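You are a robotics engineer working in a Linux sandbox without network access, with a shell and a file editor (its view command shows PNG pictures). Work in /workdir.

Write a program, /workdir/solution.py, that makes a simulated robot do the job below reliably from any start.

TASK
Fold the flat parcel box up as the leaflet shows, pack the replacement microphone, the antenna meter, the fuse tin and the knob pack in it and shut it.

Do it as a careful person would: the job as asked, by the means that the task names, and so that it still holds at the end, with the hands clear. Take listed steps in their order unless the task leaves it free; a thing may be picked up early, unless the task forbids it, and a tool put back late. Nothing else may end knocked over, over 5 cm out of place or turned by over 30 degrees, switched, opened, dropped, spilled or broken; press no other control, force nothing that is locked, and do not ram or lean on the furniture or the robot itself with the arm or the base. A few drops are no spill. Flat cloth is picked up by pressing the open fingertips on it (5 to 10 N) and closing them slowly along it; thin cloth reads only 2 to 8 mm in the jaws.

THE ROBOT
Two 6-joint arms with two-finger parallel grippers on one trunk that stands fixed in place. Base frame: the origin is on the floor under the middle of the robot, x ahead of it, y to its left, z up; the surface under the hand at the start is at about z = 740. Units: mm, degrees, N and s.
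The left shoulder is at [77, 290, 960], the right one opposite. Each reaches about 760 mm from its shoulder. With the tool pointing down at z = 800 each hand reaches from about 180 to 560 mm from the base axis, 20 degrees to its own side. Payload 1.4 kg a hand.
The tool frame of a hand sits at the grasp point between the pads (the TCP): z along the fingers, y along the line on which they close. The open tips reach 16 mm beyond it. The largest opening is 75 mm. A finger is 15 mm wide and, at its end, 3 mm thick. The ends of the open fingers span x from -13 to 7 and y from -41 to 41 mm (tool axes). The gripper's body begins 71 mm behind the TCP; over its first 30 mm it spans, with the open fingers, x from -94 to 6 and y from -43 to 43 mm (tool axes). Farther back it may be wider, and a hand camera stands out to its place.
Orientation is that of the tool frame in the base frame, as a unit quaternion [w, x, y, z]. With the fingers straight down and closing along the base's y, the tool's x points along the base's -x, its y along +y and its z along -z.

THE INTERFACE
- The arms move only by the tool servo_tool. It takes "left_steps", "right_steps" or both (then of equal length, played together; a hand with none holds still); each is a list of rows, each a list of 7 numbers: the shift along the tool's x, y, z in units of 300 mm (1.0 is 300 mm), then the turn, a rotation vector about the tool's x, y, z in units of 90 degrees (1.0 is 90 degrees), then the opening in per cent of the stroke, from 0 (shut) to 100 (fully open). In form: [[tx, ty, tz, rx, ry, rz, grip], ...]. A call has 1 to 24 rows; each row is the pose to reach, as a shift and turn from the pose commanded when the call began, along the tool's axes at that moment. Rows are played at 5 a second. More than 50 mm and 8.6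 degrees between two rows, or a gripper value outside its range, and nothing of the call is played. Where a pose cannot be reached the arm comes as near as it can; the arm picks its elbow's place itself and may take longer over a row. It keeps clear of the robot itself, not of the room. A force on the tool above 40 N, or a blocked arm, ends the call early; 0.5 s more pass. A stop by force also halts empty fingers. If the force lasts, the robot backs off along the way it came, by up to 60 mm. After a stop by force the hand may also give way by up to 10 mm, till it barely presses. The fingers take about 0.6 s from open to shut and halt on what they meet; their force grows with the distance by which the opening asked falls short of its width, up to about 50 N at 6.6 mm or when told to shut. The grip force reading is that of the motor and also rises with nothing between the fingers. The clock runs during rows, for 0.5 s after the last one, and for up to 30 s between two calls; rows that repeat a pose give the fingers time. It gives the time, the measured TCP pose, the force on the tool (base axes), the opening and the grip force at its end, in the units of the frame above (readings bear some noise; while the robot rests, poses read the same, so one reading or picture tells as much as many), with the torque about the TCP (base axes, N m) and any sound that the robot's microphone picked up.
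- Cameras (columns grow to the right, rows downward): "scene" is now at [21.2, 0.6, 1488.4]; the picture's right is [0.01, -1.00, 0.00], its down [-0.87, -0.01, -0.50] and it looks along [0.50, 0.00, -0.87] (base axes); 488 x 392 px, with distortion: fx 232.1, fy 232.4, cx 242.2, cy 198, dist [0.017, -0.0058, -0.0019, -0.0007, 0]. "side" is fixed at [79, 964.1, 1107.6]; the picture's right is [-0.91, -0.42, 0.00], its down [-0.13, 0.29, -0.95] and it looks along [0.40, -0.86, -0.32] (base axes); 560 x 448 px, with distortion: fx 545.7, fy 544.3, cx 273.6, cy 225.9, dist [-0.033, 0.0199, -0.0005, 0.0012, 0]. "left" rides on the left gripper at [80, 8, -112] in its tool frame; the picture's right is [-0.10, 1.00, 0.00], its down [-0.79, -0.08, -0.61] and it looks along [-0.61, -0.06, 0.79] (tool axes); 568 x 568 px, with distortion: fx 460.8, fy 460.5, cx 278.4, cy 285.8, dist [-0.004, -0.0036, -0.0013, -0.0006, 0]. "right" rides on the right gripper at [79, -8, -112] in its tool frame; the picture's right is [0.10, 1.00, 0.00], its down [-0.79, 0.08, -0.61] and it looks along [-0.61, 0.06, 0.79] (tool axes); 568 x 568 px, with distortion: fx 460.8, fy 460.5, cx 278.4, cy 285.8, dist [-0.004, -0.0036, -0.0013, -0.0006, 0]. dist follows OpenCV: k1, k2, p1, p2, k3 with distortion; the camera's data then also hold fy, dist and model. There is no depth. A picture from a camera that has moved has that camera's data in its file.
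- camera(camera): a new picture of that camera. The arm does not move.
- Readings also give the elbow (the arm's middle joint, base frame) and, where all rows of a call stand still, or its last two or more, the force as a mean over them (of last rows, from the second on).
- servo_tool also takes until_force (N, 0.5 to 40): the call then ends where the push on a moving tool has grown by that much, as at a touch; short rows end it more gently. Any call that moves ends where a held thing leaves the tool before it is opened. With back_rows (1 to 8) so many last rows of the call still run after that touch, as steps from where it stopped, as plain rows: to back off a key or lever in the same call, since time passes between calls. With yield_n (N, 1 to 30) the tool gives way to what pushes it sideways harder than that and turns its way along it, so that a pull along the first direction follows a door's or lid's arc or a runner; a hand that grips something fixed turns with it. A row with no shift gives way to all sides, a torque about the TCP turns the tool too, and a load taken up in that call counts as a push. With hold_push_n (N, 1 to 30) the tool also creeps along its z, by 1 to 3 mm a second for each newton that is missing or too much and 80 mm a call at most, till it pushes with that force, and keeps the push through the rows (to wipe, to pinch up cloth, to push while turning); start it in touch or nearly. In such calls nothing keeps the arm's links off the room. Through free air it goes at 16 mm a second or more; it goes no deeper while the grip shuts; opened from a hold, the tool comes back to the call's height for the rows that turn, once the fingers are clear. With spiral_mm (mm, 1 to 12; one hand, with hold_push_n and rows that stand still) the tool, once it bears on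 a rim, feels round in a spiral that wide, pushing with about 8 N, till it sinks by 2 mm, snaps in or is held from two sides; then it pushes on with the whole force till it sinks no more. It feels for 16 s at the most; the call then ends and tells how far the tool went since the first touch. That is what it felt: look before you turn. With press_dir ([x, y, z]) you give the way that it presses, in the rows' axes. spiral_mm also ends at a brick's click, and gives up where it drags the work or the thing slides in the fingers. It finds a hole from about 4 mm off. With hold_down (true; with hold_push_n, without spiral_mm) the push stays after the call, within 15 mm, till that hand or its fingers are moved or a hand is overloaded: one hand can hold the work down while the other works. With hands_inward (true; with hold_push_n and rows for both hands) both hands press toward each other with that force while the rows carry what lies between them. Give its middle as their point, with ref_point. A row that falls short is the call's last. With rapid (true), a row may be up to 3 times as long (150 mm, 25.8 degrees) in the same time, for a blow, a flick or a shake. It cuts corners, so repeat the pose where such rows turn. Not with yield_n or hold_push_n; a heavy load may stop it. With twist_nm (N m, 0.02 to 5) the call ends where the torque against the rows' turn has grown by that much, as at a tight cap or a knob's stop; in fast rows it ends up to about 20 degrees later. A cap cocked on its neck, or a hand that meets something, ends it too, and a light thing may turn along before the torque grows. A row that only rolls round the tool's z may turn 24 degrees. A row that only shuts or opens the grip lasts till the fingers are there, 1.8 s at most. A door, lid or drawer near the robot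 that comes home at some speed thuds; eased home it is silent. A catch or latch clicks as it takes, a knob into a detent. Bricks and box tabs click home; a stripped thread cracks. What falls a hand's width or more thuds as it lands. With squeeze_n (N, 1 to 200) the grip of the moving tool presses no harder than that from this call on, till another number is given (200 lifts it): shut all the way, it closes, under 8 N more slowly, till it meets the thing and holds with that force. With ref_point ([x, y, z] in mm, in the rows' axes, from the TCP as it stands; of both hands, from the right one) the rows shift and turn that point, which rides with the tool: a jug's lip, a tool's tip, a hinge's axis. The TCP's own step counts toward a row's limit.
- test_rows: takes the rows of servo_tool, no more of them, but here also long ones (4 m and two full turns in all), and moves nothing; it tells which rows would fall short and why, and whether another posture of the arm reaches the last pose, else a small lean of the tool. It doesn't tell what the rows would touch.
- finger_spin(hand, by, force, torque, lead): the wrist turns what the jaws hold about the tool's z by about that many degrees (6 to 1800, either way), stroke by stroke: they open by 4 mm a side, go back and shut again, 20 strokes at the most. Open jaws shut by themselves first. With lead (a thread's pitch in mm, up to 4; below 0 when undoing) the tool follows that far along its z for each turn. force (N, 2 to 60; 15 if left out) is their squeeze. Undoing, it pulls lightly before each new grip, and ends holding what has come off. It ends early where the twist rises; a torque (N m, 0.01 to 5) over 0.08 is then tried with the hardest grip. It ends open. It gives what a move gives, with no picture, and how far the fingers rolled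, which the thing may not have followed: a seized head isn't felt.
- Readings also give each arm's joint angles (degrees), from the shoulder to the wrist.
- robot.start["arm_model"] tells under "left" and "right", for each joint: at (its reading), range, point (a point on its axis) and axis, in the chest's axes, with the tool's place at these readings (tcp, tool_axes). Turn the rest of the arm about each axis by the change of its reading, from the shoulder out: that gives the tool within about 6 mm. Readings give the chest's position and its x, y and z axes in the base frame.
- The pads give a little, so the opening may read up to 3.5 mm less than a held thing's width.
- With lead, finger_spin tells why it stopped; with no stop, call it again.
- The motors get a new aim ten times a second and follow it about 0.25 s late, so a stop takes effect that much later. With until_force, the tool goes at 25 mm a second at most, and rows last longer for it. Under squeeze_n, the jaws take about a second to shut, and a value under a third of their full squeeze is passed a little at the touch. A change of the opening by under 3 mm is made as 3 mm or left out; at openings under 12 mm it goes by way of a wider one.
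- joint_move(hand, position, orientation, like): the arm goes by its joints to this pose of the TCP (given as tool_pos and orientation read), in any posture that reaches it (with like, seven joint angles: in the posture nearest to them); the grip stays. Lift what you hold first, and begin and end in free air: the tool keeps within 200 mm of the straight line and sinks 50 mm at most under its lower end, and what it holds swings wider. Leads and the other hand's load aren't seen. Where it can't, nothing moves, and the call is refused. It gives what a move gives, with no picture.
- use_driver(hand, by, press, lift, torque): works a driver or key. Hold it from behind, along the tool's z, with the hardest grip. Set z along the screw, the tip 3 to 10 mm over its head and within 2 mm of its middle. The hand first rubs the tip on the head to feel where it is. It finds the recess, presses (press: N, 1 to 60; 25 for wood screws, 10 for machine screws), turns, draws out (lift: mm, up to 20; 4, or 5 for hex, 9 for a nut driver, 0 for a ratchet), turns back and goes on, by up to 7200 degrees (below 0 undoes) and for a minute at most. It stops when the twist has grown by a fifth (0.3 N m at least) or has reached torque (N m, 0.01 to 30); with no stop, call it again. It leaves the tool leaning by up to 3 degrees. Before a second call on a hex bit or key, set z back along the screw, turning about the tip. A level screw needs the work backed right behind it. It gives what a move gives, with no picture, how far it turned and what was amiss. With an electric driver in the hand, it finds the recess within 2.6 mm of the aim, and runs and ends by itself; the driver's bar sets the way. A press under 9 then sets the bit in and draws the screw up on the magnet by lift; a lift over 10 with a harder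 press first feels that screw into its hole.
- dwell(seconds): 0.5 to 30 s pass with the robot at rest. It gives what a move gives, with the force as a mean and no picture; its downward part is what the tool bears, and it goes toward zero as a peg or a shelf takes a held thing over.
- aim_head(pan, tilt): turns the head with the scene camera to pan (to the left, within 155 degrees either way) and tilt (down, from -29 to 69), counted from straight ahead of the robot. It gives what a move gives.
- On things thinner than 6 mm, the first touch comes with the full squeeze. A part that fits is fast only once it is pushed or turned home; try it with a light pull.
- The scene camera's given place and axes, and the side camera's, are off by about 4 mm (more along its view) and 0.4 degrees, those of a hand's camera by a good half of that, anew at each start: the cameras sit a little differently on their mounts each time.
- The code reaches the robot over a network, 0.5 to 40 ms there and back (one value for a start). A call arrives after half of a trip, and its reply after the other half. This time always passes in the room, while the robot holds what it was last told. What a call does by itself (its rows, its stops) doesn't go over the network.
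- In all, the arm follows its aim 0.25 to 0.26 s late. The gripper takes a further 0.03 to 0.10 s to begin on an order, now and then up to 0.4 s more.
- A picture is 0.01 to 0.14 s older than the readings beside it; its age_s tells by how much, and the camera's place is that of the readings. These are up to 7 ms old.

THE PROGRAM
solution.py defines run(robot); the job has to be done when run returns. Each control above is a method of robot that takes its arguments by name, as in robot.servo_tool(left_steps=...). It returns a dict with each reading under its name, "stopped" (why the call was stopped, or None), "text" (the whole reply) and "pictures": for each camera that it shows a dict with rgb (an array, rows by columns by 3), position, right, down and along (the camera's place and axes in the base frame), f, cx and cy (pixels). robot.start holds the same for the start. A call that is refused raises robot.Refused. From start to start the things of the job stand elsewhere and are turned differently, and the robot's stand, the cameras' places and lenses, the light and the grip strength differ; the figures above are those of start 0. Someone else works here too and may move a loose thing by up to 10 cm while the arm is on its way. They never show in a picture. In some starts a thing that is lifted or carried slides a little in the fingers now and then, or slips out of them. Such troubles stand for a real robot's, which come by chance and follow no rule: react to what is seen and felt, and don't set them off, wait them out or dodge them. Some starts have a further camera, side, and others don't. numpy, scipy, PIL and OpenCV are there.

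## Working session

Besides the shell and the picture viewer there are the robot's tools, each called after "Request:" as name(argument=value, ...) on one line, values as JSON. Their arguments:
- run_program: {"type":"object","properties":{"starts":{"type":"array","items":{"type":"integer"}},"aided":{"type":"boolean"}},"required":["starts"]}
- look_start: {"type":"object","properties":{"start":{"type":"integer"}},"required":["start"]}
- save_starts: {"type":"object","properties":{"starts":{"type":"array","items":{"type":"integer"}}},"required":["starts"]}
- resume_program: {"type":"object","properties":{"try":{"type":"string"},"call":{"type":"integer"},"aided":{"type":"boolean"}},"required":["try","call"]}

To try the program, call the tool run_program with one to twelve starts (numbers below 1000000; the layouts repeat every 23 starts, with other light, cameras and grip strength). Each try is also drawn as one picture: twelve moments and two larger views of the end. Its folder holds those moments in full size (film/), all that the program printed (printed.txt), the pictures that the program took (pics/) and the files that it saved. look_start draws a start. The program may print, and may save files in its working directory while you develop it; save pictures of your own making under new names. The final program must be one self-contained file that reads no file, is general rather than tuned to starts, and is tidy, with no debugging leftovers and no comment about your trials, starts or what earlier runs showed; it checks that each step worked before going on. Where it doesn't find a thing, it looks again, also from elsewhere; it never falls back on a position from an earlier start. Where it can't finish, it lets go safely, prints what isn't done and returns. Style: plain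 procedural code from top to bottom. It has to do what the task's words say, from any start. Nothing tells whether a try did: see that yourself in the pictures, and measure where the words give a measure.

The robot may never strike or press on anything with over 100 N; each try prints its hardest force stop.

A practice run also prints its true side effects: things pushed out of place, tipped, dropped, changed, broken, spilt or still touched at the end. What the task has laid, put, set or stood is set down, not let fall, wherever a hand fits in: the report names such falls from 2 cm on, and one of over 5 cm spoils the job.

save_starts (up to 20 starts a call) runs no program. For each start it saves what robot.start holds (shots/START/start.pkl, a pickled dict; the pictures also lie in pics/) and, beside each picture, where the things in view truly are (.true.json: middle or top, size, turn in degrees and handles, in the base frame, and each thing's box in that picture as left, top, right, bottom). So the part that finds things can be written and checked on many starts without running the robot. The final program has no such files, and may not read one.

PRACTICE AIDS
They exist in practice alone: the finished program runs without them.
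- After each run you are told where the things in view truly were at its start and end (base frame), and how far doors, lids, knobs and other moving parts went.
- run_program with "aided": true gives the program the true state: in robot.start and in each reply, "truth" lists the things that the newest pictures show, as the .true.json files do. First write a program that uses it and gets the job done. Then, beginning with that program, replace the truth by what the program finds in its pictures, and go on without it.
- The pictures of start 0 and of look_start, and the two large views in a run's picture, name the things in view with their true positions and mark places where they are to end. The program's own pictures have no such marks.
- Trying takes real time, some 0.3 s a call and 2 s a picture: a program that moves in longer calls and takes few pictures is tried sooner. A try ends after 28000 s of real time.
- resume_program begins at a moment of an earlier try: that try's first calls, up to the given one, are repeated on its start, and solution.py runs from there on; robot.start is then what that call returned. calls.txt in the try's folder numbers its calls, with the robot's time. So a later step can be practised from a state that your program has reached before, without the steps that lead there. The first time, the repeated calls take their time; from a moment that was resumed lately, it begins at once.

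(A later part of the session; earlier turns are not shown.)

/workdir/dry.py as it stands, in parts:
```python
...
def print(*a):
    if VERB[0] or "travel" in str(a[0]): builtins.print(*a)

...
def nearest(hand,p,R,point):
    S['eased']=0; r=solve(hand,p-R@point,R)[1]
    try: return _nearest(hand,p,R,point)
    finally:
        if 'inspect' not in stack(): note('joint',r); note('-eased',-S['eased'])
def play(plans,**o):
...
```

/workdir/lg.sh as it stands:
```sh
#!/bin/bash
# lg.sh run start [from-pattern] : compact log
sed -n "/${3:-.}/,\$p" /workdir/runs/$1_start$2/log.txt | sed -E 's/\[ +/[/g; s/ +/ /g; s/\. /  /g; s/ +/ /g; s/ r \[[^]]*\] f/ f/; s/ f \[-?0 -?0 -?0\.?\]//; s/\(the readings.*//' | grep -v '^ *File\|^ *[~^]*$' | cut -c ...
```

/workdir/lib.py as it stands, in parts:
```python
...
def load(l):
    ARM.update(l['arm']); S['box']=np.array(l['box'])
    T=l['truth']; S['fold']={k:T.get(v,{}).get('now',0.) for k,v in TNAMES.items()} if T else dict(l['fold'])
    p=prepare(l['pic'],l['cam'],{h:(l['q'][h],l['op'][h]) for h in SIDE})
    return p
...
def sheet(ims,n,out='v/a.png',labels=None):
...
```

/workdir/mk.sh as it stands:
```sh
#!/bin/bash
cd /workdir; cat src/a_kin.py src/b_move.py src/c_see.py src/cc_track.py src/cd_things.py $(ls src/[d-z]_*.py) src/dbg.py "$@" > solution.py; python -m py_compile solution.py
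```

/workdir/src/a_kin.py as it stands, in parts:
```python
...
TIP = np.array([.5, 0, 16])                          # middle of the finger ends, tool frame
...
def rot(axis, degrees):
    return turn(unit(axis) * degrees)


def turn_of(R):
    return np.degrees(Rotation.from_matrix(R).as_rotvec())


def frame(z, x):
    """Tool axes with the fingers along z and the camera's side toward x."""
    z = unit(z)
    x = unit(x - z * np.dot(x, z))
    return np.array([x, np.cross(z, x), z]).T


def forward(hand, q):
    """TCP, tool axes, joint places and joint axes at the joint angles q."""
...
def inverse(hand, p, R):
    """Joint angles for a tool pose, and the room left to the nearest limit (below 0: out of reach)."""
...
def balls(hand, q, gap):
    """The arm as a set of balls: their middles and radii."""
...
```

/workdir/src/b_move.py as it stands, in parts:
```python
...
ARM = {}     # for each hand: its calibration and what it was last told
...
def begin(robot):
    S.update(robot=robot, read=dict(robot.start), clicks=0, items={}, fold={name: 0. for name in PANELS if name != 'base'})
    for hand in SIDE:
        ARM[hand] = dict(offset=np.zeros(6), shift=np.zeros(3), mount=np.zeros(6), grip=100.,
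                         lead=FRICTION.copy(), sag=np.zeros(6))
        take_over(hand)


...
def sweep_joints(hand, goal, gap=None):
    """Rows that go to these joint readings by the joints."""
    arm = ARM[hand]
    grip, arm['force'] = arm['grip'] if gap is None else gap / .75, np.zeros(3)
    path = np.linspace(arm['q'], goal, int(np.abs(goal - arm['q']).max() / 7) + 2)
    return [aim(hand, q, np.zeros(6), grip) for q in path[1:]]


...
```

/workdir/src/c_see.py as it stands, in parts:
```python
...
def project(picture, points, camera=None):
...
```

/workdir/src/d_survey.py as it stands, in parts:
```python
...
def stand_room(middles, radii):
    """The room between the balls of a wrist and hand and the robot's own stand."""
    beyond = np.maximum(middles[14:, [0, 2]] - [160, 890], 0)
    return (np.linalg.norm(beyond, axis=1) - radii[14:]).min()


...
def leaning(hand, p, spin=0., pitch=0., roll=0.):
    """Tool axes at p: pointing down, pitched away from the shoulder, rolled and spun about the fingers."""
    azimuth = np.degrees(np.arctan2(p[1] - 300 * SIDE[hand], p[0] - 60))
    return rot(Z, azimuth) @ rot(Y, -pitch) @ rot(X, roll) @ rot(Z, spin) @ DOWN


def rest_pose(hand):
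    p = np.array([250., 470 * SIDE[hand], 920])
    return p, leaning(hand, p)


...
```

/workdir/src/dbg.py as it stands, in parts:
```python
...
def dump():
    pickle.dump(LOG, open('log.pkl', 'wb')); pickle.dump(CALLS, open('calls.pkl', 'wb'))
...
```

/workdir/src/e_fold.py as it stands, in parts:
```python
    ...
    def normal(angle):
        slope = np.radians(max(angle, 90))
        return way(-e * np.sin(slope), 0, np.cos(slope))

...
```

```bash
cd /workdir && ./lg.sh 040 11 "MARK fold_sides" | head -120; ls runs | tail -30
```

```text
MARK fold_sides call 215 t 272.4
 look 219 left moved [1 -1 -0.2] share 0.84 n 102 err [-2.5 1.1 -0.1] FS -1/-0 u1.9 s0.8
[228] press l [88.1 21.4 -1.2] e [-3.4 1.4 -1.2] f [0 0 -12.] op 74.4 0.1 box [356, 226, 741] 2 0 
[230] sq l [94.8 20.7 -1.3] e [0.5 0.7 -1.3] f [0 0 -12.] op 61.2 5.4 box [357, 226, 741] 2 0 
[232] roll 44 l [95.2 22.2 3.3] e [-20.3 2.2 -18 ] f [0 0 -12.] op 0.0 14.1 RS=1 box [359, 227, 741] 2 0 
 look 238 left moved [-5.7 -0.1 -0.3] share 0.79 n 95 err [-2.2 0 0.3] FS 1/2 u2.0 s0.7
[245] press l [90.1 23.5 -1.3] e [-1.4 3.5 -1.2] f [0 0 -12.] op 74.4 0.0 box [350, 227, 742] 1 0 
[247] sq l [96.3 21.3 -0.8] e [1.3 1.3 -0.6] f [0 0 -12.] op 60.0 5.4 box [352, 227, 741] 1 0 
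[249] roll 44 l [91.8 23 3.8] e [-2.9 3 2.7] f [0 0 -12.] op 56.7 5.0 RS=47 box [352, 227, 741] 1 0 
 look 256 left moved [0.9 0.3 -0.1] share 0.79 n 95 err [-2.2 0.3 0.2] FS 19/20 u1.7 s0.7
[261] press l [89.3 22.6 -1.3] e [-2.2 2.6 -1.1] f [0 0 -12.] op 70.5 0.0 RS=19 box [351, 227, 741] 1 0 
[263] sq l [94.4 22.6 -0.8] e [-0.1 2.6 -0.6] f [0 0 -12.] op 58.2 8.5 box [353, 227, 741] 1 0 
[265] roll 44 l [90 22.7 3.4] e [-5.2 2.7 1.9] f [0 0 -12.] op 53.4 9.8 RS=67 box [352, 227, 741] 1 0 
 look 272 left moved [0.5 0 0.1] share 0.77 n 93 err [-2.4 0.5 0 ] FS 31/31 u1.4 s0.7
 look 275 left moved [2.2 -0.8 0.1] share 0.84 n 124 err [-0.2 -0.3 0.1] FS 30/31 u1.0 s0.7
[279] around l [132.2 18.8 22.4] e [0 -1.2 -0.2] op 57.0 0.1 RS=30 box [352, 227, 741] 1 0 
[280] gripped l [128.8 18.9 28.8] e [-3.4 -1.1 6.2] op 8.1 31.1 RS=40 box [346, 227, 741] 1 0 
 look 289 left moved [-4.6 -0.3 0.2] share 0.81 n 113 err [1 -0.7 0.6] FS 36/35 u0.9 s0.7
[293] around l [127.7 20.2 22 ] e [-1.6 0.2 -0.7] op 56.1 0.2 RS=35 box [346, 227, 741] 1 0 
[294] gripped l [108.2 20.6 40.9] e [-21.1 0.6 18.3] op 2.4 26.6 RS=68 box [342, 227, 741] 1 0 
[300] carried l [83.8 22.2 43.7] e [-12.7 2.2 2.2] op 2.4 27.4 RS=86 box [370, 179, 741] -1 0 
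 look 308 left moved [-18.4 1.8 -1.2] share 0.80 n 114 err [1.2 -1.4 0.6] FS 50/48 u1.1 s0.7
 look 312 left moved [-1.4 0.8 -0.2] share 0.72 n 83 err [-0.2 -0.6 0.5] FS 49/48 u1.1 s0.7
 look 319 left moved [-0.2 0.5 -0 ] share 0.79 n 107 err [-0.5 -0.1 0.5] FS 48/48 u0.9 s0.7
[323] around l [122.4 19.7 22 ] e [-0.1 -0.3 -1 ] op 55.8 0.1 RS=48 box [365, 178, 741] -2 0 
[324] gripped l [105.9 20.2 30.3] e [-16.6 0.2 7.3] op 2.4 25.6 RS=73 box [365, 178, 741] -2 0 
[330] carried l [82.4 20.8 32.3] e [-14.1 0.8 1.3] op 2.4 25.3 RS=85 box [370, 176, 741] 0 0 
 look 337 left moved [-2.7 1.4 0.2] share 0.38 n 51 err [16.2 0.1 0.3] FS 69/49 u2.7 s0.4
 look 337 left moved [-18.7 0.9 0.3] share 0.75 n 100 err [0.1 -0.4 0.3] FS 50/49 u1.2 s0.7
 look 344 left moved [-0.8 0.3 0 ] share 0.72 n 82 err [-0.7 -0.1 0.4] FS 49/49 u1.0 s0.6
 look 351 left moved [1.4 -0.6 0 ] share 0.80 n 114 err [0.7 -0.6 0.4] FS 49/49 u0.9 s0.7
[355] around l [121.6 20 22.8] e [-0.3 0 -0.2] op 56.1 0.0 RS=48 box [366, 176, 742] 0 0 
[356] gripped l [111 19.7 33.3] e [-11 -0.3 10.3] op 2.4 27.5 RS=75 box [373, 177, 741] 0 0 
[362] carried l [100.1 19.8 37.2] e [3.6 -0.2 3.2] op 2.4 27.6 RS=89 box [390, 174, 743] 0 1 
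 look 367 left moved [-7.1 -0.2 0.1] share 0.76 n 107 err [0.2 -0.1 0.5] FS 52/50 u1.1 s0.7
 look 373 left moved [-4.9 2.7 -0.2] share 0.75 n 94 err [-4.7 2.7 0.3] NS 1/1 u2.0 s0.8
 NOTE 382 None [('left hand out of reach, approached as far as the arm can', "row 1 (row 1: the arm would meet the robot's body; short by 4.0 mm and 1.0 degrees)")]
[382] press l [-96.7 41.8 2.9] e [-0 -0 -0.] op 74.7 0.1 RS=50 box [378, 175, 741] 0 0 
 NOTE 383 None [('left hand out of reach, approached as far as the arm can', "row 1 (row 1: the arm would meet the robot's body; short by 22.0 mm and 5.0 degrees)")]
 NOTE 384 None [('left hand out of reach, approached as far as the arm can', "row 1 (row 1: the arm would meet the robot's body; short by 19.0 mm and 4.0 degrees)")]
[384] sq l [-97.1 41.7 3.2] e [-0 -0 0.] op 71.7 5.6 box [377, 175, 741] 0 0 
 NOTE 385 None [('left hand out of reach, approached as far as the arm can', "row 1 (row 1: the arm would meet the robot's body; short by 7.0 mm and 4.0 degrees)")]
[385] roll 44 l [-97 42 3.] e [0 -0 -0.] op 71.7 4.3 box [377, 175, 741] 0 0 
 look 395 left moved [-2 -2 -0.5] share 0.73 n 91 err [-5.5 0.9 -0.2] NS 1/1 u2.1 s0.8
 NOTE 403 None [('left hand out of reach, approached as far as the arm can', "row 2 (row 2: the arm would meet the robot's body; short by 5.0 mm and 1.0 degrees)")]
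 NOTE 404 None [('left hand out of reach, approached as far as the arm can', "row 2 (row 2: the arm would meet the robot's body; short by 5.0 mm and 1.0 degrees)")]
[404] press l [-99.4 44 0.8] e [0 0 0.] op 74.1 0.1 box [377, 174, 741] 0 0 
 NOTE 405 None [('left hand out of reach, approached as far as the arm can', "row 2 (row 2: the arm would meet the robot's body; short by 12.0 mm and 3.0 degrees)")]
 NOTE 406 None [('left hand out of reach, approached as far as the arm can', "row 1 (row 1: the arm would meet the robot's body; short by 25.0 mm and 5.0 degrees)")]
[406] sq l [-100.6 43.9 0.5] e [0 -0 0.] op 53.7 7.1 box [377, 174, 741] 0 0 
[408] roll 44 l [-98.7 42.2 2.9] e [14 2.2 -18.5] f [0 0 -12.] op 0.3 0.1 box [377, 174, 741] 0 0 
 look 418 left moved [1.3 1.7 0.4] share 0.78 n 98 err [-4.2 2.8 0.2] NS 1/0 u2.1 s0.8
 NOTE 425 stopped in row 2 (left hand): the force on the tool passed its limit at 40 N 
 NOTE 427 None [('left hand out of reach, approached as far as the arm can', "row 5 (row 5: the arm would meet the robot's body; short by 7.0 mm and 1.0 degrees)")]
[427] press l [-104.4 42.8 2.5] e [-0 -0 0.] op 74.4 0.0 box [377, 174, 741] 0 0 
[429] sq l [-109.8 42.9 1.7] e [15.1 1.8 -3.3] f [0 0 -12.] op 0.0 40.2 box [376, 174, 741] 0 0 
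 look 438 left moved [-1.2 -1.8 -0.3] share 0.75 n 93 err [-5.4 1.2 -0.2] NS -0/0 u2.1 s0.8
 NOTE 446 None [('left hand out of reach, approached as far as the arm can', "row 3 (row 3: the arm would meet the robot's body; short by 8.0 mm and 1.0 degrees)")]
 NOTE 447 None [('left hand out of reach, approached as far as the arm can', "row 4 (row 4: the arm would meet the robot's body; short by 6.0 mm and 1.0 degrees)")]
[447] press l [-101.8 42.1 0.6] e [0 0 0.] op 74.7 0.0 box [376, 174, 741] 0 0 
[449] sq l [-103 42.4 2.3] e [15.4 1.9 -1.5] f [0 0 -12.] op 13.2 4.7 box [376, 174, 741] 0 0 
 look 456 left moved [0.8 1.3 0.3] share 0.76 n 93 err [-4.8 2.5 0.2] NS 1/0 u2.0 s0.8
 NOTE 464 None [('left hand out of reach, approached as far as the arm can', "row 2 (row 2: the arm would meet the robot's body; short by 3.0 mm and 1.0 degrees)")]
 NOTE 465 None [('left hand out of reach, approached as far as the arm can', "row 1 (row 1: the arm would meet the robot's body; short by 9.0 mm and 3.0 degrees)")]
[465] press l [-96.1 41.7 2.3] e [0 -0 0.] op 74.4 0.0 box [377, 174, 741] 0 0 
 NOTE 466 None [('left hand out of reach, approached as far as the arm can', "row 1 (row 1: the arm would meet the robot's body; short by 22.0 mm and 5.0 degrees)")]
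 NOTE 467 None [('left hand out of reach, approached as far as the arm can', "row 1 (row 1: the arm would meet the robot's body; short by 18.0 mm and 4.0 degrees)")]
[467] sq l [-97.7 41.6 1.4] e [-0 -0 0.] op 63.9 14.6 box [377, 174, 741] 0 0 
[469] roll 44 l [-99.7 40.8 2.9] e [-3.8 0.8 -1.5] f [0 0 -12.] op 57.3 6.6 LS=47 box [377, 174, 741] 0 0 
 look 479 left moved [-0.3 0.6 0.1] share 0.73 n 91 err [-4.1 3.2 0.3] NS 21/20 u1.5 s0.8
 look 484 right moved [1.9 0.2 -0.1] share 0.78 n 292 err [-2.2 3.4 0.3]
[492] hold r [-4.8 -118.3 1 ] e [-4.8 -6.3 -3.4] f [0 0 -20.] op 0.0 17.4 LS=20 box [376, 174, 741] 0 0 
 look 499 left moved [0.8 -2.5 -0.4] share 0.72 n 85 err [-1.4 0.9 -0.1] FS 50/50 u1.1 s0.7
[505] behind l [140.6 21.2 21.9] e [-5 1.2 -7.1] op 74.7 0.1 RS=22 box [376, 174, 741] 0 0 
[508] waited 4.5 l [18.8 24.7 1.7] e [-41.2 4.7 -22.6] f [-1.6 0 -2.9] op 74.7 0.1 RS=27 box [376, 174, 741] 0 0 
 look 514 left moved [-0 0.2 0 ] share 0.73 n 87 err [-1.4 1 -0.1] FS 29/28 u2.4 s0.6
 look 521 left moved [-0.5 0.5 0 ] share 0.68 n 71 err [-1.9 1.5 -0 ] FS 28/28 u1.7 s0.6
[527] behind l [157.9 20.2 6.7] e [-2.2 0.2 -3.9] op 74.7 0.1 RS=15 box [376, 174, 741] 0 0 
[532] waited 6.9 l [67.6 18.4 14.1] e [8.7 -1.6 -8.3] f [-2.6 -0 -5.1] op 75.0 0.6 RBE=-8 RFE=-8 RS=140 box [376, 174, 741] 0 0 
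 look 538 left moved [0.5 0.1 -0.1] share 0.77 n 91 err [-1.4 1.6 -0.1] FS 83/83 u0.8 s0.8
 look 543 left moved [-4.5 1.3 0.4] share 0.70 n 73 err [-5.9 2.8 0.2] NS 21/20 u1.8 s0.7
 NOTE 544 stopped in row 5 (left hand): the force on the tool passed its limit at 43 N 
 NOTE 549 None [('left hand out of reach, approached as far as the arm can', "row 1 (row 1: the arm would meet the robot's body; short by 7.0 mm and 1.0 degrees)")]
[549] behind l [-178.2 23.4 14.5] e [-0 -0 0.] op 74.7 0.1 LS=9 RBE=-1? RFE=-1 RS=82 box [376, 174, 741] 0 0 
[552] waited 4.5 l [-43 23.3 22.6] e [16.9 3.3 -1.8] f [1.6 -0 -2.9] op 74.7 0.1 LS=14 box [376, 174, 741] 0 0 
 look 560 left moved [2.3 -0.1 0.1] share 0.73 n 92 err [-3.7 2.8 0.3] NS 18/14 u3.6 s0.6
 look 565 left moved [6.2 0.7 0.1] share 0.79 n 272 err [2.3 3.5 0.3] NS 14/14 u0.9 s0.7
 look 570 left moved [-8.3 -1.1 -0.3] share 0.70 n 73 err [-6 2.2 -0 ] NS 14/14 u2.1 s0.7
[576] behind l [-172.6 21.6 6.2] e [-7.5 1.6 2.2] op 74.1 0.0 box [376, 174, 741] 0 0 
[586] waited 11.7 l [-142.3 21.1 27.7] e [-90 1.1 2 ] f [5.3 0 -10.4] op 75.0 1.6 LS=40 box [377, 174, 741] -1 0 
 look 592 left moved [3.9 0 -0.3] share 0.76 n 96 err [-3.5 2.6 0.2] NS 38/37 u1.6 s0.8
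 look 596 left moved [-1.4 -0.1 0.2] share 0.80 n 90 err [-4.9 2.5 0.4] NS 38/37 u1.2 s0.8
[601] behind l [-153.8 19.9 19.2] e [1 -0.1 -0 ] op 74.7 0.0 LS=36 box [377, 174, 742] -1 0 
[611] waited 11.7 l [-94.3 24.3 12.4] e [-36.5 4.3 -7.9] f [4.8 0 -10.7] op 74.7 0.4 LS=97 box [378, 174, 741] -1 0 
 look 618 left moved [2.4 0.1 -0.4] share 0.71 n 93 err [-3.6 2.4 0.2] NS 57/56 u1.2 s0.7
Traceback (most recent call last):
<run_path>.GiveUp: a side wall does not stay up
FAILED in fold_sides: GiveUp('a side wall does not stay up') LS=56 RS=82 box [378, 174, 742] -1 0
015_start19
015_start7
016_start7
017_start7
018_start7
019_start7
020_start7
021_start7
022_start7
023_start7
024_start7
025_start7
026_start7
027_start7
028_start7
029_start7
030_start7
031_start7
032_start7
033_start7
034_start7
035_start7
036_start7
037_start7
038_start7
039_start7
040_start11
040_start13
040_start14
040_start7
```

View /workdir/start0/pics/000_side.png

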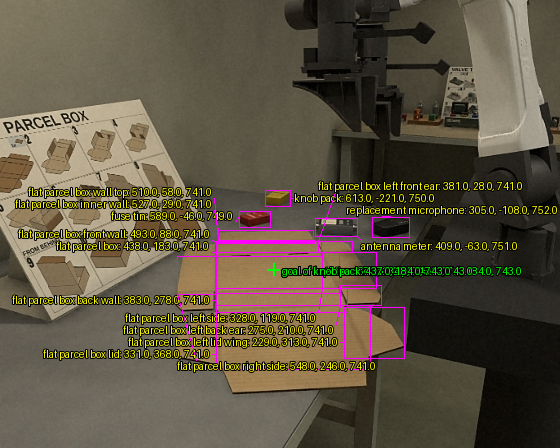

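```bash
cd /workdir && for s in 7 11 13 14; do echo $s $(stat -c '%y' runs/040_start$s/ck_clear_table.pkl runs/040_start$s/log.txt | cut -c12-19) $(tail -1 runs/040_start$s/calls.txt | cut -c1-60); done; cat lib.py; ls dev; grep -l test_rows old/* dev/* -r | head; python - <<'E'
import pickle,numpy as np
np.set_printoptions(precision=0,suppress=True)
for i in range(23):
    d=pickle.load(open(f'/workdir/v/lay{i}.pkl','rb')); print(i,d['box'],d['table'],None if d['seen'] is None else d['seen'].ravel())
for s in (7,11,13,14):
    S=pickle.load(open(f'/workdir/runs/040_start{s}/ck_clear_table.pkl','rb'))[0]; print(s,S['table'],S['leaflet'].ravel())
E
```

```text
7 06:43:13 06:46:06 191 268.1 s camera
11 06:43:20 06:55:52 620 830.6 s camera
13 06:43:22 06:48:37 322 418.0 s camera
14 06:43:22 06:46:36 244 307.5 s camera
import glob
exec(''.join(open(f).read() for f in ['/workdir/src/a_kin.py','/workdir/src/b_move.py','/workdir/src/c_see.py','/workdir/src/cc_track.py','/workdir/src/cd_things.py']+sorted(glob.glob('/workdir/src/[d-z]_*.py'))))
import pickle,json,time,sys
from PIL import Image
np.set_printoptions(precision=2,suppress=True,linewidth=200)
TNAMES = {'front': 'front wall', 'top': 'wall top', 'inner': 'inner wall', 'back': 'back wall', 'lid': 'lid', 'flap': 'lid flap'}
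for _e, _n in (('near', 'left'), ('far', 'right')):
    TNAMES.update({_e + ' side': _n + ' side', _e + ' wing': _n + ' lid wing', _e + ' front ear': _n + ' front ear', _e + ' back ear': _n + ' back ear'})
def load(l):
    ARM.update(l['arm']); S['box']=np.array(l['box'])
    T=l['truth']; S['fold']={k:T.get(v,{}).get('now',0.) for k,v in TNAMES.items()} if T else dict(l['fold'])
    p=prepare(l['pic'],l['cam'],{h:(l['q'][h],l['op'][h]) for h in SIDE})
    return p
def overlay(p,camera,pose,fold,scale=1):
    im=cv2.resize(p['rgb'],None,fx=scale,fy=scale,interpolation=cv2.INTER_CUBIC).copy()
    h=cv2.resize(p['hidden'],None,fx=scale,fy=scale,interpolation=cv2.INTER_NEAREST)
    cv2.drawContours(im,cv2.findContours(h,cv2.RETR_LIST,cv2.CHAIN_APPROX_NONE)[0],-1,(0,120,255),1)
    m=visible_marks(p,camera,panel_frames(pose,fold),fold,MARK_PANEL>=0)
    for at,ac,b,line,rim in zip(m['at'],m['across'],m['band'],m['line'],m['rim']):
        a=((at+.5)*scale-.5); c=a+ac*b*scale
        cv2.circle(im,tuple(np.round(a).astype(int).tolist()),1,(255,0,255) if line else (0,255,0) if rim else (0,255,255),-1)
        if b>1: cv2.circle(im,tuple(np.round(c).astype(int).tolist()),1,(255,0,0),-1)
    return im
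def sheet(ims,n,out='v/a.png',labels=None):
    H=max(i.shape[0] for i in ims); W=max(i.shape[1] for i in ims)
    im=np.zeros((((len(ims)-1)//n+1)*H,n*W,3),np.uint8)
    for i,t in enumerate(ims):
        t=np.ascontiguousarray(t)
        if labels: cv2.putText(t,labels[i],(2,14),0,.5,(255,255,0),1)
        im[i//n*H:i//n*H+t.shape[0],i%n*W:i%n*W+t.shape[1]]=t
    Image.fromarray(im).save(out)
base.py
e1.py
e10.py
e2.py
e3.py
e4.py
e5.py
e6.py
e7.py
e8.py
e9.py
mot.py
vis.py
x1.py
x10.py
x11.py
x12.py
x13.py
x14.py
x15.py
x16.py
x17.py
x2.py
x3.py
x4.py
x5.py
x6.py
x7.py
x8.py
x9.py
0 [438. 183.  30.] (np.float64(252.0), np.float64(-252.0)) [717. 695. 704. 719.]
1 [451. 212.   4.] (np.float64(256.0), np.float64(-367.0)) [611. 635. 632. 740.]
2 [496. 167.   7.] (np.float64(301.0), np.float64(-196.0)) [596. 632. 596. 797.]
3 [463. 265.  30.] (np.float64(262.0), np.float64(-269.0)) [695.  53. 686. 284.]
4 [407. 180. -13.] (np.float64(212.0), np.float64(-264.0)) [710. 710. 692. 752.]
5 [450. 123.   3.] (np.float64(261.0), np.float64(-378.0)) [ 940. -202.  949.  254.]
6 [345. 142.  35.] (np.float64(213.0), np.float64(-206.0)) [598. 767. 585. 797.]
7 [440. 136.   7.] (np.float64(206.0), np.float64(-224.0)) [577. 755. 571. 797.]
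8 [482. 272.   7.] (np.float64(311.0), np.float64(-226.0)) [692.  56. 727. 347.]
9 [395.  96.   1.] (np.float64(191.0), np.float64(-291.0)) [ 954. -178.  926.  410.]
10 [393. 198.  11.] (np.float64(255.0), np.float64(-249.0)) [541. 689. 497. 797.]
11 [356. 226.   2.] (np.float64(197.0), np.float64(-140.0)) [558.   8. 575. 209.]
12 [361. 144.   7.] (np.float64(208.0), np.float64(-324.0)) [658. 605. 704. 698.]
13 [429. 348.  17.] (np.float64(261.0), np.float64(-174.0)) [675. 206. 682. 419.]
14 [488. 291.  19.] (np.float64(302.0), np.float64(-186.0)) [726. 140. 708. 284.]
15 [435. 202.  20.] (np.float64(300.0), np.float64(-275.0)) [695. -85. 721. 233.]
16 [411. 192. -37.] (np.float64(252.0), np.float64(-399.0)) [637. 683. 690. 797.]
17 [407. 230. -30.] (np.float64(260.0), np.float64(-226.0)) [699.  56. 698. 290.]
18 [472. 345. -17.] (np.float64(301.0), np.float64(-177.0)) [713. 131. 693. 422.]
19 [337. 122.  -5.] (np.float64(196.0), np.float64(-289.0)) [553. 608. 523. 695.]
20 [494. 261. -17.] (np.float64(311.0), np.float64(-237.0)) [777. 704. 757. 740.]
21 [363. 289.  24.] (np.float64(210.0), np.float64(-227.0)) [776. 143. 745. 290.]
22 [443. 285.   8.] (np.float64(293.0), np.float64(-225.0)) [697. 209. 721. 410.]
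7 (np.float64(203.73401679722588), np.float64(-264.5925452447854)) [618.  77. 638. 497.]
11 (np.float64(197.53930083084106), np.float64(-228.0703119485721)) [558.  11. 597. 425.]
13 (np.float64(262.7313112581482), np.float64(-173.68259205759824)) [674. 209. 688. 635.]
14 (np.float64(301.025308863958), np.float64(-184.9062492073429)) [726. 140. 673. 554.]
```

```bash
cd /workdir && cat > dev/probe.py <<'E'
def run(robot):
    begin(robot); S['n']=0
    rng=np.random.default_rng(0); out=[]
    hand='left'
    p=np.array([380.,250,900]); play({hand: sweep_joints(hand, nearest(hand,p,leaning(hand,p),TIP),75), 'right': sweep_joints('right', nearest('right', *rest_pose('right'), TIP), 75)})
    p0,R0=forward(hand,ARM[hand]['told'])[:2]
    for k in range(260):
        y=rng.uniform(0,340); z=rng.choice([760,760,775,800,830])
        cam=rot(Z,rng.choice([90,-90,90,-90,180,60,-60,120,-120]))@X
        R=rot(X,rng.uniform(-28,28))@rot(Y,rng.uniform(-12,20))@frame(-Z,cam)
        ps=[np.array([x,y,z]) for x in np.arange(330,199,-10.)]
        rooms=[inverse(hand,p,R)[1] for p in ps]
        if min(rooms[:8])<1: continue
        rows=[[*map(float,R0.T@(p-p0)/300),*map(float,turn_of(R0.T@R)/90),100.] for p,r in zip(ps,np.minimum.accumulate(rooms)) if r>0]
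        try: r=robot.test_rows(left_steps=rows)
        except Exception as e: r={'text':'EXC %r'%e}
        out.append((ps[:len(rows)],R,r['text']))
    pickle.dump(out,open('probe.pkl','wb'))
E
./mk.sh dev/probe.py
```

```text
(no output)
```

Request:
run_program(starts=[11])

```text
start 11: the program ran to its end; ended at 5 s after 206 calls; force stops 0; side effects: none; picture: runs/041_start11/film.png
truly, at the start (base frame, mm): flat parcel box middle [356.0, 226.0, 741.0], turned 2.0 degrees; replacement microphone middle [261.0, -29.0, 752.0], turned 133.0 degrees; flat parcel box inside top [356.0, 228.0, 743.0], turned 2.0 degrees; antenna meter middle [286.0, -146.0, 751.0], turned -143.0 degrees; fuse tin middle [421.0, -62.0, 749.0], turned 86.0 degrees; knob pack middle [507.0, -37.0, 750.0], turned -170.0 degrees; flat parcel box front wall middle [360.0, 116.0, 741.0], turned to -0.0 degrees (shut 90.0, open 0.0); flat parcel box left side middle [229.0, 222.0, 741.0], turned to 0.0 degrees (shut 90.0, open 0.0); flat parcel box back wall middle [353.0, 336.0, 741.0], turned to -0.0 degrees (shut 90.0, open 0.0); flat parcel box inner wall middle [362.0, 49.0, 741.0], turned to -0.0 degrees (shut 90.0, open 0.0); flat parcel box wall top middle [361.0, 82.0, 741.0], turned to -0.0 degrees (shut 90.0, open 0.0); flat parcel box left front ear middle [233.0, 117.0, 741.0], turned to -0.0 degrees (shut 90.0, open 0.0); flat parcel box right side middle [483.0, 230.0, 741.0], turned to -0.0 degrees (shut 90.0, open 0.0); flat parcel box left back ear middle [226.0, 327.0, 741.0], turned to 0.0 degrees (shut 90.0, open 0.0); flat parcel box right front ear middle [486.0, 125.0, 741.0], turned to -0.0 degrees (shut 90.0, open 0.0); flat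 parcel box right back ear middle [480.0, 335.0, 741.0], turned to 0.0 degrees (shut 90.0, open 0.0)
truly, at the end (base frame, mm): flat parcel box middle [356.0, 226.0, 741.0], turned 2.0 degrees; replacement microphone middle [261.0, -29.0, 752.0], turned 133.0 degrees; flat parcel box inside top [356.0, 228.0, 743.0], turned 2.0 degrees; antenna meter middle [286.0, -146.0, 751.0], turned -143.0 degrees; fuse tin middle [421.0, -62.0, 749.0], turned 86.0 degrees; knob pack middle [507.0, -37.0, 750.0], turned -170.0 degrees; flat parcel box back wall middle [353.0, 336.0, 741.0], turned to -0.0 degrees (shut 90.0, open 0.0); flat parcel box right side middle [483.0, 230.0, 741.0], turned to -0.0 degrees (shut 90.0, open 0.0); flat parcel box right back ear middle [480.0, 335.0, 741.0], turned to 0.0 degrees (shut 90.0, open 0.0); flat parcel box front wall middle [360.0, 116.0, 741.0], turned to -0.0 degrees (shut 90.0, open 0.0); flat parcel box left side middle [229.0, 222.0, 741.0], turned to 0.0 degrees (shut 90.0, open 0.0); flat parcel box right front ear middle [486.0, 125.0, 741.0], turned to -0.0 degrees (shut 90.0, open 0.0); flat parcel box wall top middle [361.0, 82.0, 741.0], turned to -0.0 degrees (shut 90.0, open 0.0); flat parcel box left back ear middle [226.0, 327.0, 741.0], turned to 0.0 degrees (shut 90.0, open 0.0); flat parcel box lid middle [349.0, 440.0, 741.0], turned to 0.0 degrees (shut 90.0, open 0.0); flat parcel box left front ear middle [233.0, 117.0, 741.0], turned to -0.0 degrees (shut 90.0, open 0.0)
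truly, parts that move: flat parcel box front wall turns from 90 (shut) to 0 (open) degrees: -0 at the start, -0 to -0 on the way, -0 at the end; flat parcel box left side turns from 90 (shut) to 0 (open) degrees: 0 at the start, 0 to 0 on the way, 0 at the end; flat parcel box back wall turns from 90 (shut) to 0 (open) degrees: -0 at the start, -0 to -0 on the way, -0 at the end; flat parcel box inner wall turns from 90 (shut) to 0 (open) degrees: -0 at the start, -0 to -0 on the way, -0 at the end; flat parcel box wall top turns from 90 (shut) to 0 (open) degrees: -0 at the start, -0 to -0 on the way, -0 at the end; flat parcel box left front ear turns from 90 (shut) to 0 (open) degrees: -0 at the start, -0 to -0 on the way, -0 at the end; flat parcel box right side turns from 90 (shut) to 0 (open) degrees: -0 at the start, -0 to -0 on the way, -0 at the end; flat parcel box left back ear turns from 90 (shut) to 0 (open) degrees: 0 at the start, 0 to 0 on the way, 0 at the end
```

```bash
cd /workdir && python - <<'E'
import pickle
o=pickle.load(open('runs/041_start11/probe.pkl','rb'))
print(len(o))
for ps,R,t in o[:3]: print(len(ps),t[:700],'\n')
E
```

```text
205
14 left hand would fall short: row 11, 12, 13, 14 (row 11: the arm would meet the robot's body; short by 10.0 mm and 0.0 degrees; no clear posture reaches the last pose from here) 

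14 left hand would fall short: row 14 (row 14: the arm would meet the robot's body; short by 9.0 mm and 0.0 degrees; no clear posture reaches the last pose from here) 

14 left hand would fall short: row 9, 10, 11, 12, 13, 14 (row 9: the arm would meet the robot's body; short by 6.0 mm and 0.0 degrees; no clear posture reaches the last pose from here) 
```

```bash
cd /workdir && cat > t23.py <<'E'
exec(open("/workdir/lib.py").read())
import re
o=pickle.load(open('runs/041_start11/probe.pkl','rb'))
D=[];F=[]
for ps,R,t in o:
    m=re.search(r"\(row (\d+): (.*?); short by ([\d.]+) mm",t)
    if m and 'body' in m[2]:
        k=int(m[1])-1; p=ps[k]+X*float(m[3]); 
        if k==0 and float(m[3])>25: continue
        D.append((p,R))
    elif not m: F.append((ps[-1],R))
    else: print(t[:150])
print(len(D),len(F))
rows=[]
for p,R in D:
    q=inverse('left',p,R)[0]; m,r=balls('left',q,75)
    b=np.maximum(m[14:,[0,2]]-[160,890],0); d=np.linalg.norm(b,axis=1)-r[14:]
    rows.append((d.min(),d.argmin()+14,*m[d.argmin()+14],*p,q[3]-180+q[1]+q[2],q[4]-90,q[5]))
rows=np.array(rows); np.set_printoptions(precision=0)
print(np.percentile(rows[:,0],[0,5,25,50,75,95,100]))
for k in np.unique(rows[:,1]):
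    s=rows[rows[:,1]==k]; print(k,len(s),np.percentile(s[:,0],[0,50,100]))
print(rows[np.argsort(-rows[:,0])[:14]]); print(rows[np.argsort(rows[:,0])[:8]])
print('free',np.sort([stand_room(*balls('left',inverse('left',p,R)[0],75)) for p,R in F])[:10])
pickle.dump((D,F),open('v/probe.pkl','wb'))
E
python t23.py
```

```text
188 17
[-22.  -9.  -1.   3.   6.  19.  24.]
26.0 1 [-22. -22. -22.]
27.0 34 [-22.  -0.  24.]
34.0 9 [16. 19. 20.]
36.0 1 [17. 17. 17.]
37.0 24 [-2.  1.  5.]
41.0 49 [-7.  4. 10.]
42.0 2 [-2.  1.  4.]
43.0 29 [-15.  18.  21.]
44.0 18 [-5. -0.  6.]
48.0 18 [-7.  4.  9.]
49.0 1 [3. 3. 3.]
50.0 2 [-11.   4.  18.]
[[  24.   27.  143.  273.  936.  228.  320.  830.    4.   23.   13.]
 [  21.   43.  198.  195.  815.  268.  212.  760.   -6.   -7.  -90.]
 [  20.   34.  201.  227.  844.  269.  279.  760.   -4.   -0. -103.]
 [  20.   43.  197.  262.  819.  264.  275.  760.   -1.  -12. -112.]
 [  20.   34.  201.  242.  879.  273.  295.  800.   -7.    1. -106.]
 [  20.   43.  197.   -8.  847.  265.   28.  800.   11.    6.  -57.]
 [  20.   43.  197.  260.  825.  259.  268.  760.    4.  -16. -114.]
 [  19.   34.  200.   27.  847.  271.   92.  775.    4.    9.  -63.]
 [  19.   43.  196.  198.  812.  260.  236.  760.   12.    8.  -83.]
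 [  19.   34.  200.  111.  816.  273.  188.  760.   10.   18.  -70.]
 [  19.   34.  200.   18.  840.  271.   71.  760.   -3.    5.  -63.]
 [  19.   34.  200.  240.  850.  274.  268.  760.  -11.  -16. -110.]
 [  19.   43.  196.   64.  822.  262.  104.  775.   15.    7.  -62.]
 [  19.   43.  196.   16.  829.  253.   27.  760.   -4.  -16.  -67.]]
[[-22.  26. 153. 317. 879. 204. 293. 760.   3. -11.  -8.]
 [-22.  27. 124. 312. 887. 214. 298. 775.  -3.  -7.  -5.]
 [-15.  43. 162.  30. 889. 230.  42. 830. -11.  -7. -59.]
 [-14.  43. 163. 155. 881. 231. 186. 830.   5.   4. -71.]
 [-14.  43. 163.  96. 883. 232. 123. 830.   1.   1. -64.]
 [-12.  27. 170.  45. 886. 234.  69. 760. -24.  -9. 104.]
 [-11.  43. 166. 198. 879. 234. 233. 830.   7.   8. -78.]
 [-11.  43. 166.   8. 879. 223.  59. 830.  28.   1. -54.]]
free [-22. -22. -22. -22. -20. -16. -14. -10.  -6.  -4.]
```

```bash
cd /workdir && cat > t24.py <<'E'
exec(open("/workdir/lib.py").read())
D,F=pickle.load(open('v/probe.pkl','rb'))
np.set_printoptions(precision=0)
def frames(p,R):
    q=inverse('left',p,R)[0]; _,_,pl,ax=forward('left',q)
    a=ax[4]; z=-R[:,2]
    return p,R,pl[4],np.array([a,np.cross(z,a),z]).T,q
FD=[frames(*d) for d in D]; 
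P=np.array([f[0] for f in FD]);Rs=np.array([f[1] for f in FD]);P5=np.array([f[2] for f in FD]);R5=np.array([f[3] for f in FD]);Q=np.array([f[4] for f in FD])
def dist(c,a,z0,z1):
    dx=c[...,0]-a; dz=np.maximum(c[...,2]-z1,z0-c[...,2])
    return np.hypot(np.maximum(dx,0),np.maximum(dz,0))+np.minimum(np.maximum(dx,dz),0)
def model(x,parts=False):
    a,z0,z1=160,x[0],x[1]; T=x[2:2+4*NT].reshape(-1,4); W=x[2+4*NT:].reshape(-1,4)
    c=np.concatenate([P[:,None]+np.einsum('nij,kj->nki',Rs,T[:,:3]),P5[:,None]+np.einsum('nij,kj->nki',R5,W[:,:3])],1)
    d=dist(c,a,z0,z1)-np.r_[T[:,3],W[:,3]]
    return d if parts else d.min(1)
T0=[[-8,50,-54,20],[-56,50,-54,20],[-8,-50,-54,20],[-56,-50,-54,20],[-80,27,-87,24],[-80,-27,-87,24],[-10,27,-87,24],[-10,-27,-87,24],[82,0,-118,30],[-44,0,-130,32]]
W0=[[-62,0,0,30],[0,0,0,36],[-40,0,0,36]]
NT=len(T0); best=None; rng=np.random.default_rng(0)
print(Rs.shape, R5[0])
for k in range(40):
    x0=np.r_[830,890,np.ravel(T0),np.ravel(W0)].astype(float)
    if k%2: x0[2+4*NT]*=-1; x0[2+4*NT+8]*=-1
    s=x0+rng.normal(0,8,len(x0))*(k>1)
    f=least_squares(lambda x:np.r_[model(x),(x-x0)/25],s,loss='soft_l1',max_nfev=60)
    if best is None or f.cost<best.cost: best=f
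x=best.x; print(x[:2]); d=model(x,True)
for i,b in enumerate(x[2:].reshape(-1,4)): print(i,b,(d.argmin(1)==i).sum())
print(np.percentile(d.min(1),[0,5,25,50,75,95,100]))
E
python t24.py
```

```text
(188, 3, 3) [[ 1.  0. -0.]
 [-0.  1.  0.]
 [ 0. -0.  1.]]
[792. 856.]
0 [-13.   1. -61.  67.] 39
1 [-87.  51. -61.  18.] 10
2 [-27.  -0. -40.  59.] 17
3 [-65. -49. -54.  18.] 19
4 [-80.  27. -87.  24.] 0
5 [-87. -47. -61.  21.] 54
6 [-10.  34. -89.  31.] 3
7 [  1. -44. -58.  24.] 33
8 [  87.   10. -127.   20.] 12
9 [ -44.    0. -130.   32.] 0
10 [62. -0. -0. 30.] 0
11 [-10.  -8.  -7.  52.] 1
12 [40. -0.  0. 36.] 0
[-8. -1. -0.  0.  0.  1. 19.]
```

```bash
cd /workdir && cat > t25.py <<'E'
exec(open("/workdir/lib.py").read())
ims=[]
for i in (0,13):
  s=pickle.load(open(f'shots/{i}/start.pkl','rb'))
  for cam in ('side','scene'):
    if cam not in s['pictures']: continue
    p=s['pictures'][cam]; p=dict(p,camera=(np.array(p['position']),np.array([p['right'],p['down'],p['along']]).T))
    im=np.clip((p['rgb']/255.)**.5*255,0,255).astype(np.uint8).copy()
    for z,c in ((790,(255,0,0)),(830,(255,255,0)),(860,(0,255,0)),(890,(0,255,255))):
        for y in range(-400,401,100):
            a=project(p,np.array([160.,y,z])); cv2.circle(im,tuple(a.astype(int).tolist()),1,c,-1)
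    ims.append(im)
sheet(ims,2)
E
python t25.py
```

```text
(no output)
```

View /workdir/v/a.png

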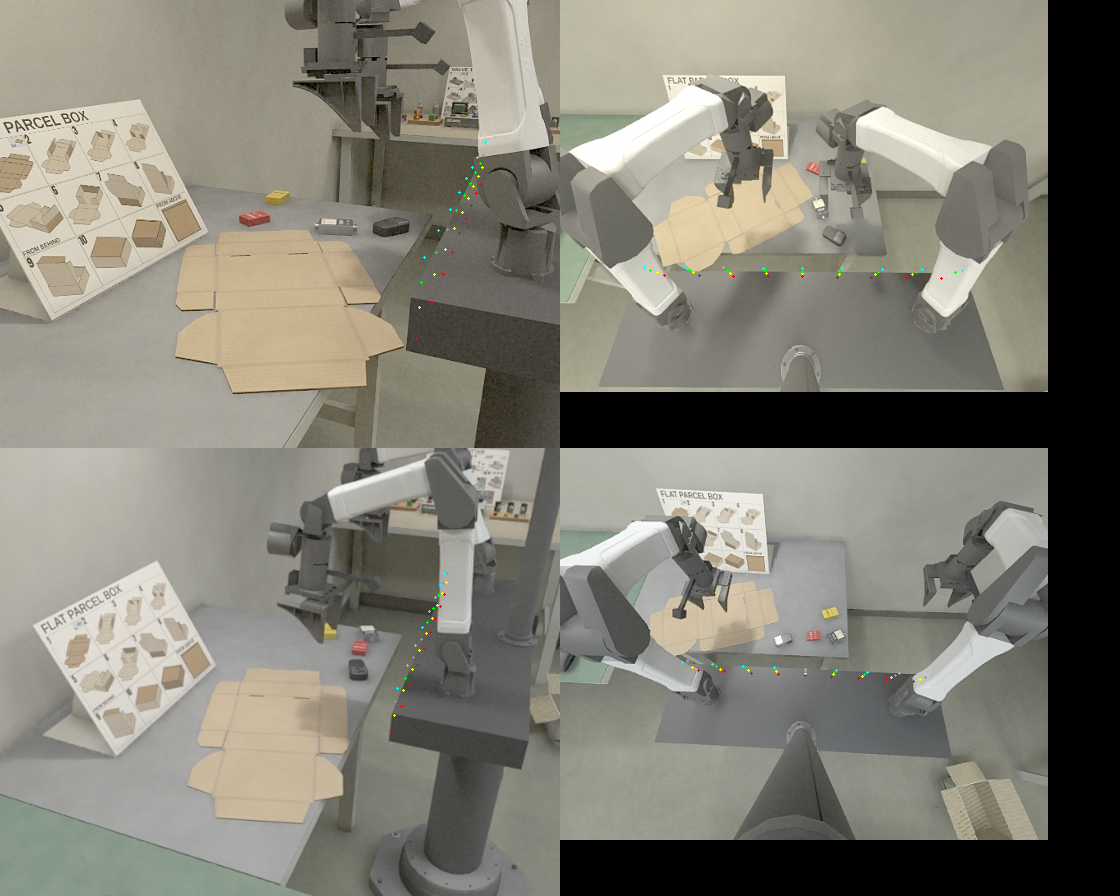

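```bash
cd /workdir && cat > t24.py <<'E'
exec(open("/workdir/lib.py").read())
D,F=pickle.load(open('v/probe.pkl','rb'))
np.set_printoptions(precision=0)
def pts(a):
    ring=lambda y,z,x0=-94,x1=7:[(x,s*y,z) for x in (x0,x1) for s in (-1,1)]
    H=np.array(ring(41,16,-6)+ring(48,-20,-36)+ring(a[0],a[1],a[2],a[3])+ring(43,-100)+ring(30,-170,-74,-14)+[(98,s*26,z) for s in (-1,1) for z in (-105,-140)],float)
    return np.vstack([H,(H[4:8]+H[8:12])/2,(H[8:12]+H[12:16])/2,(H[12:16]+H[16:20])/2])
def room(p,R,a):
    c=pts(a)@R.T+p
    return np.hypot(np.maximum(c[:,0]-160,0),np.maximum(np.maximum(c[:,2]-a[4],a[5]-c[:,2]),0)).min()
a0=np.array([62,-58,-94,7,850,790.])
for a in (a0,):
    r=np.array([room(p,R,a) for p,R in D]); print(np.percentile(r,[0,5,25,50,75,95,100]))
f=least_squares(lambda x:np.r_[[room(p,R,x[:6])-x[6] for p,R in D],(x[:6]-a0)/10],np.r_[a0,7],loss='soft_l1'); print(f.x)
r=np.array([room(p,R,f.x[:6]) for p,R in D]); print(np.percentile(r,[0,5,25,50,75,95,100]))
for k in np.argsort(-r)[:6]: print(r[k].round(),D[k][0],inverse('left',*D[k])[0])
E
python t24.py
```

```text
[ 0.  3.  5.  6.  7. 11. 60.]
[ 64. -58. -90.   5. 860. 786.   5.]
[ 0.  0.  4.  5.  6.  7. 54.]
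54.0 [228. 320. 830.] [ 13.   2. 143.  39. 113.  13.]
11.0 [230.  42. 830.] [ 60.  12. 126.  30.  83. -59.]
10.0 [286. 121. 760.] [ 40.  26. 127.  22. 101.  39.]
10.0 [214. 298. 775.] [ -6.   4. 155.  18.  83.  -5.]
9.0 [245. 191. 800.] [ 29.  -0. 149.  27.  73. -92.]
8.0 [231. 323. 830.] [ -20.  -19.  156.   40.   64. -107.]
```

```bash
cd /workdir && grep -h "^\[\(505\|508\|527\|532\|576\|586\|601\|611\|492\|300\|362\)\]" runs/040_start11/log.txt | cut -c1-220; grep -n "def sweep" -A32 dev/x*.py | grep -v "^--" | tail -45 | cut -c1-200
```

```text
[300] carried l [83.8 22.2 43.7] e [-12.7   2.2   2.2] r [ 0.3  2.7 -0.4] f [0. 0. 0.] op 2.4 27.4 RS=86 box [370, 179, 741] -1 0 
[362] carried l [100.1  19.8  37.2] e [ 3.6 -0.2  3.2] r [ 0.  -0.7 -0.2] f [0. 0. 0.] op 2.4 27.6 RS=89 box [390, 174, 743] 0 1 
[492] hold r [  -4.8 -118.3    1. ] e [-4.8 -6.3 -3.4] r [-1.4  0.9 -0.1] f [  0.   0. -20.] op 0.0 17.4 LS=20 box [376, 174, 741] 0 0 
[505] behind l [140.6  21.2  21.9] e [-5.   1.2 -7.1] r [0.2 1.5 0.2] f [0. 0. 0.] op 74.7 0.1 RS=22 box [376, 174, 741] 0 0 
[508] waited 4.5 l [18.8 24.7  1.7] e [-41.2   4.7 -22.6] r [ 1.4  8.2 -0.3] f [-1.6  0.  -2.9] op 74.7 0.1 RS=27 box [376, 174, 741] 0 0 
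[527] behind l [157.9  20.2   6.7] e [-2.2  0.2 -3.9] r [0.3 0.5 0.2] f [0. 0. 0.] op 74.7 0.1 RS=15 box [376, 174, 741] 0 0 
[532] waited 6.9 l [67.6 18.4 14.1] e [ 8.7 -1.6 -8.3] r [-0.5 -1.8  0.8] f [-2.6 -0.  -5.1] op 75.0 0.6 RBE=-8 RFE=-8 RS=140 box [376, 174, 741] 0 0 
[576] behind l [-172.6   21.6    6.2] e [-7.5  1.6  2.2] r [0.2 2.  0.2] f [0. 0. 0.] op 74.1 0.0  box [376, 174, 741] 0 0 
[586] waited 11.7 l [-142.3   21.1   27.7] e [-90.    1.1   2. ] r [ 0.2 18.8 -2.7] f [  5.3   0.  -10.4] op 75.0 1.6 LS=40 box [377, 174, 741] -1 0 
[601] behind l [-153.8   19.9   19.2] e [ 1.  -0.1 -0. ] r [ 0.  -0.3  0.2] f [0. 0. 0.] op 74.7 0.0 LS=36 box [377, 174, 742] -1 0 
[611] waited 11.7 l [-94.3  24.3  12.4] e [-36.5   4.3  -7.9] r [ 1.   7.1 -0.8] f [  4.8   0.  -10.7] op 74.7 0.4 LS=97 box [378, 174, 741] -1 0 
```

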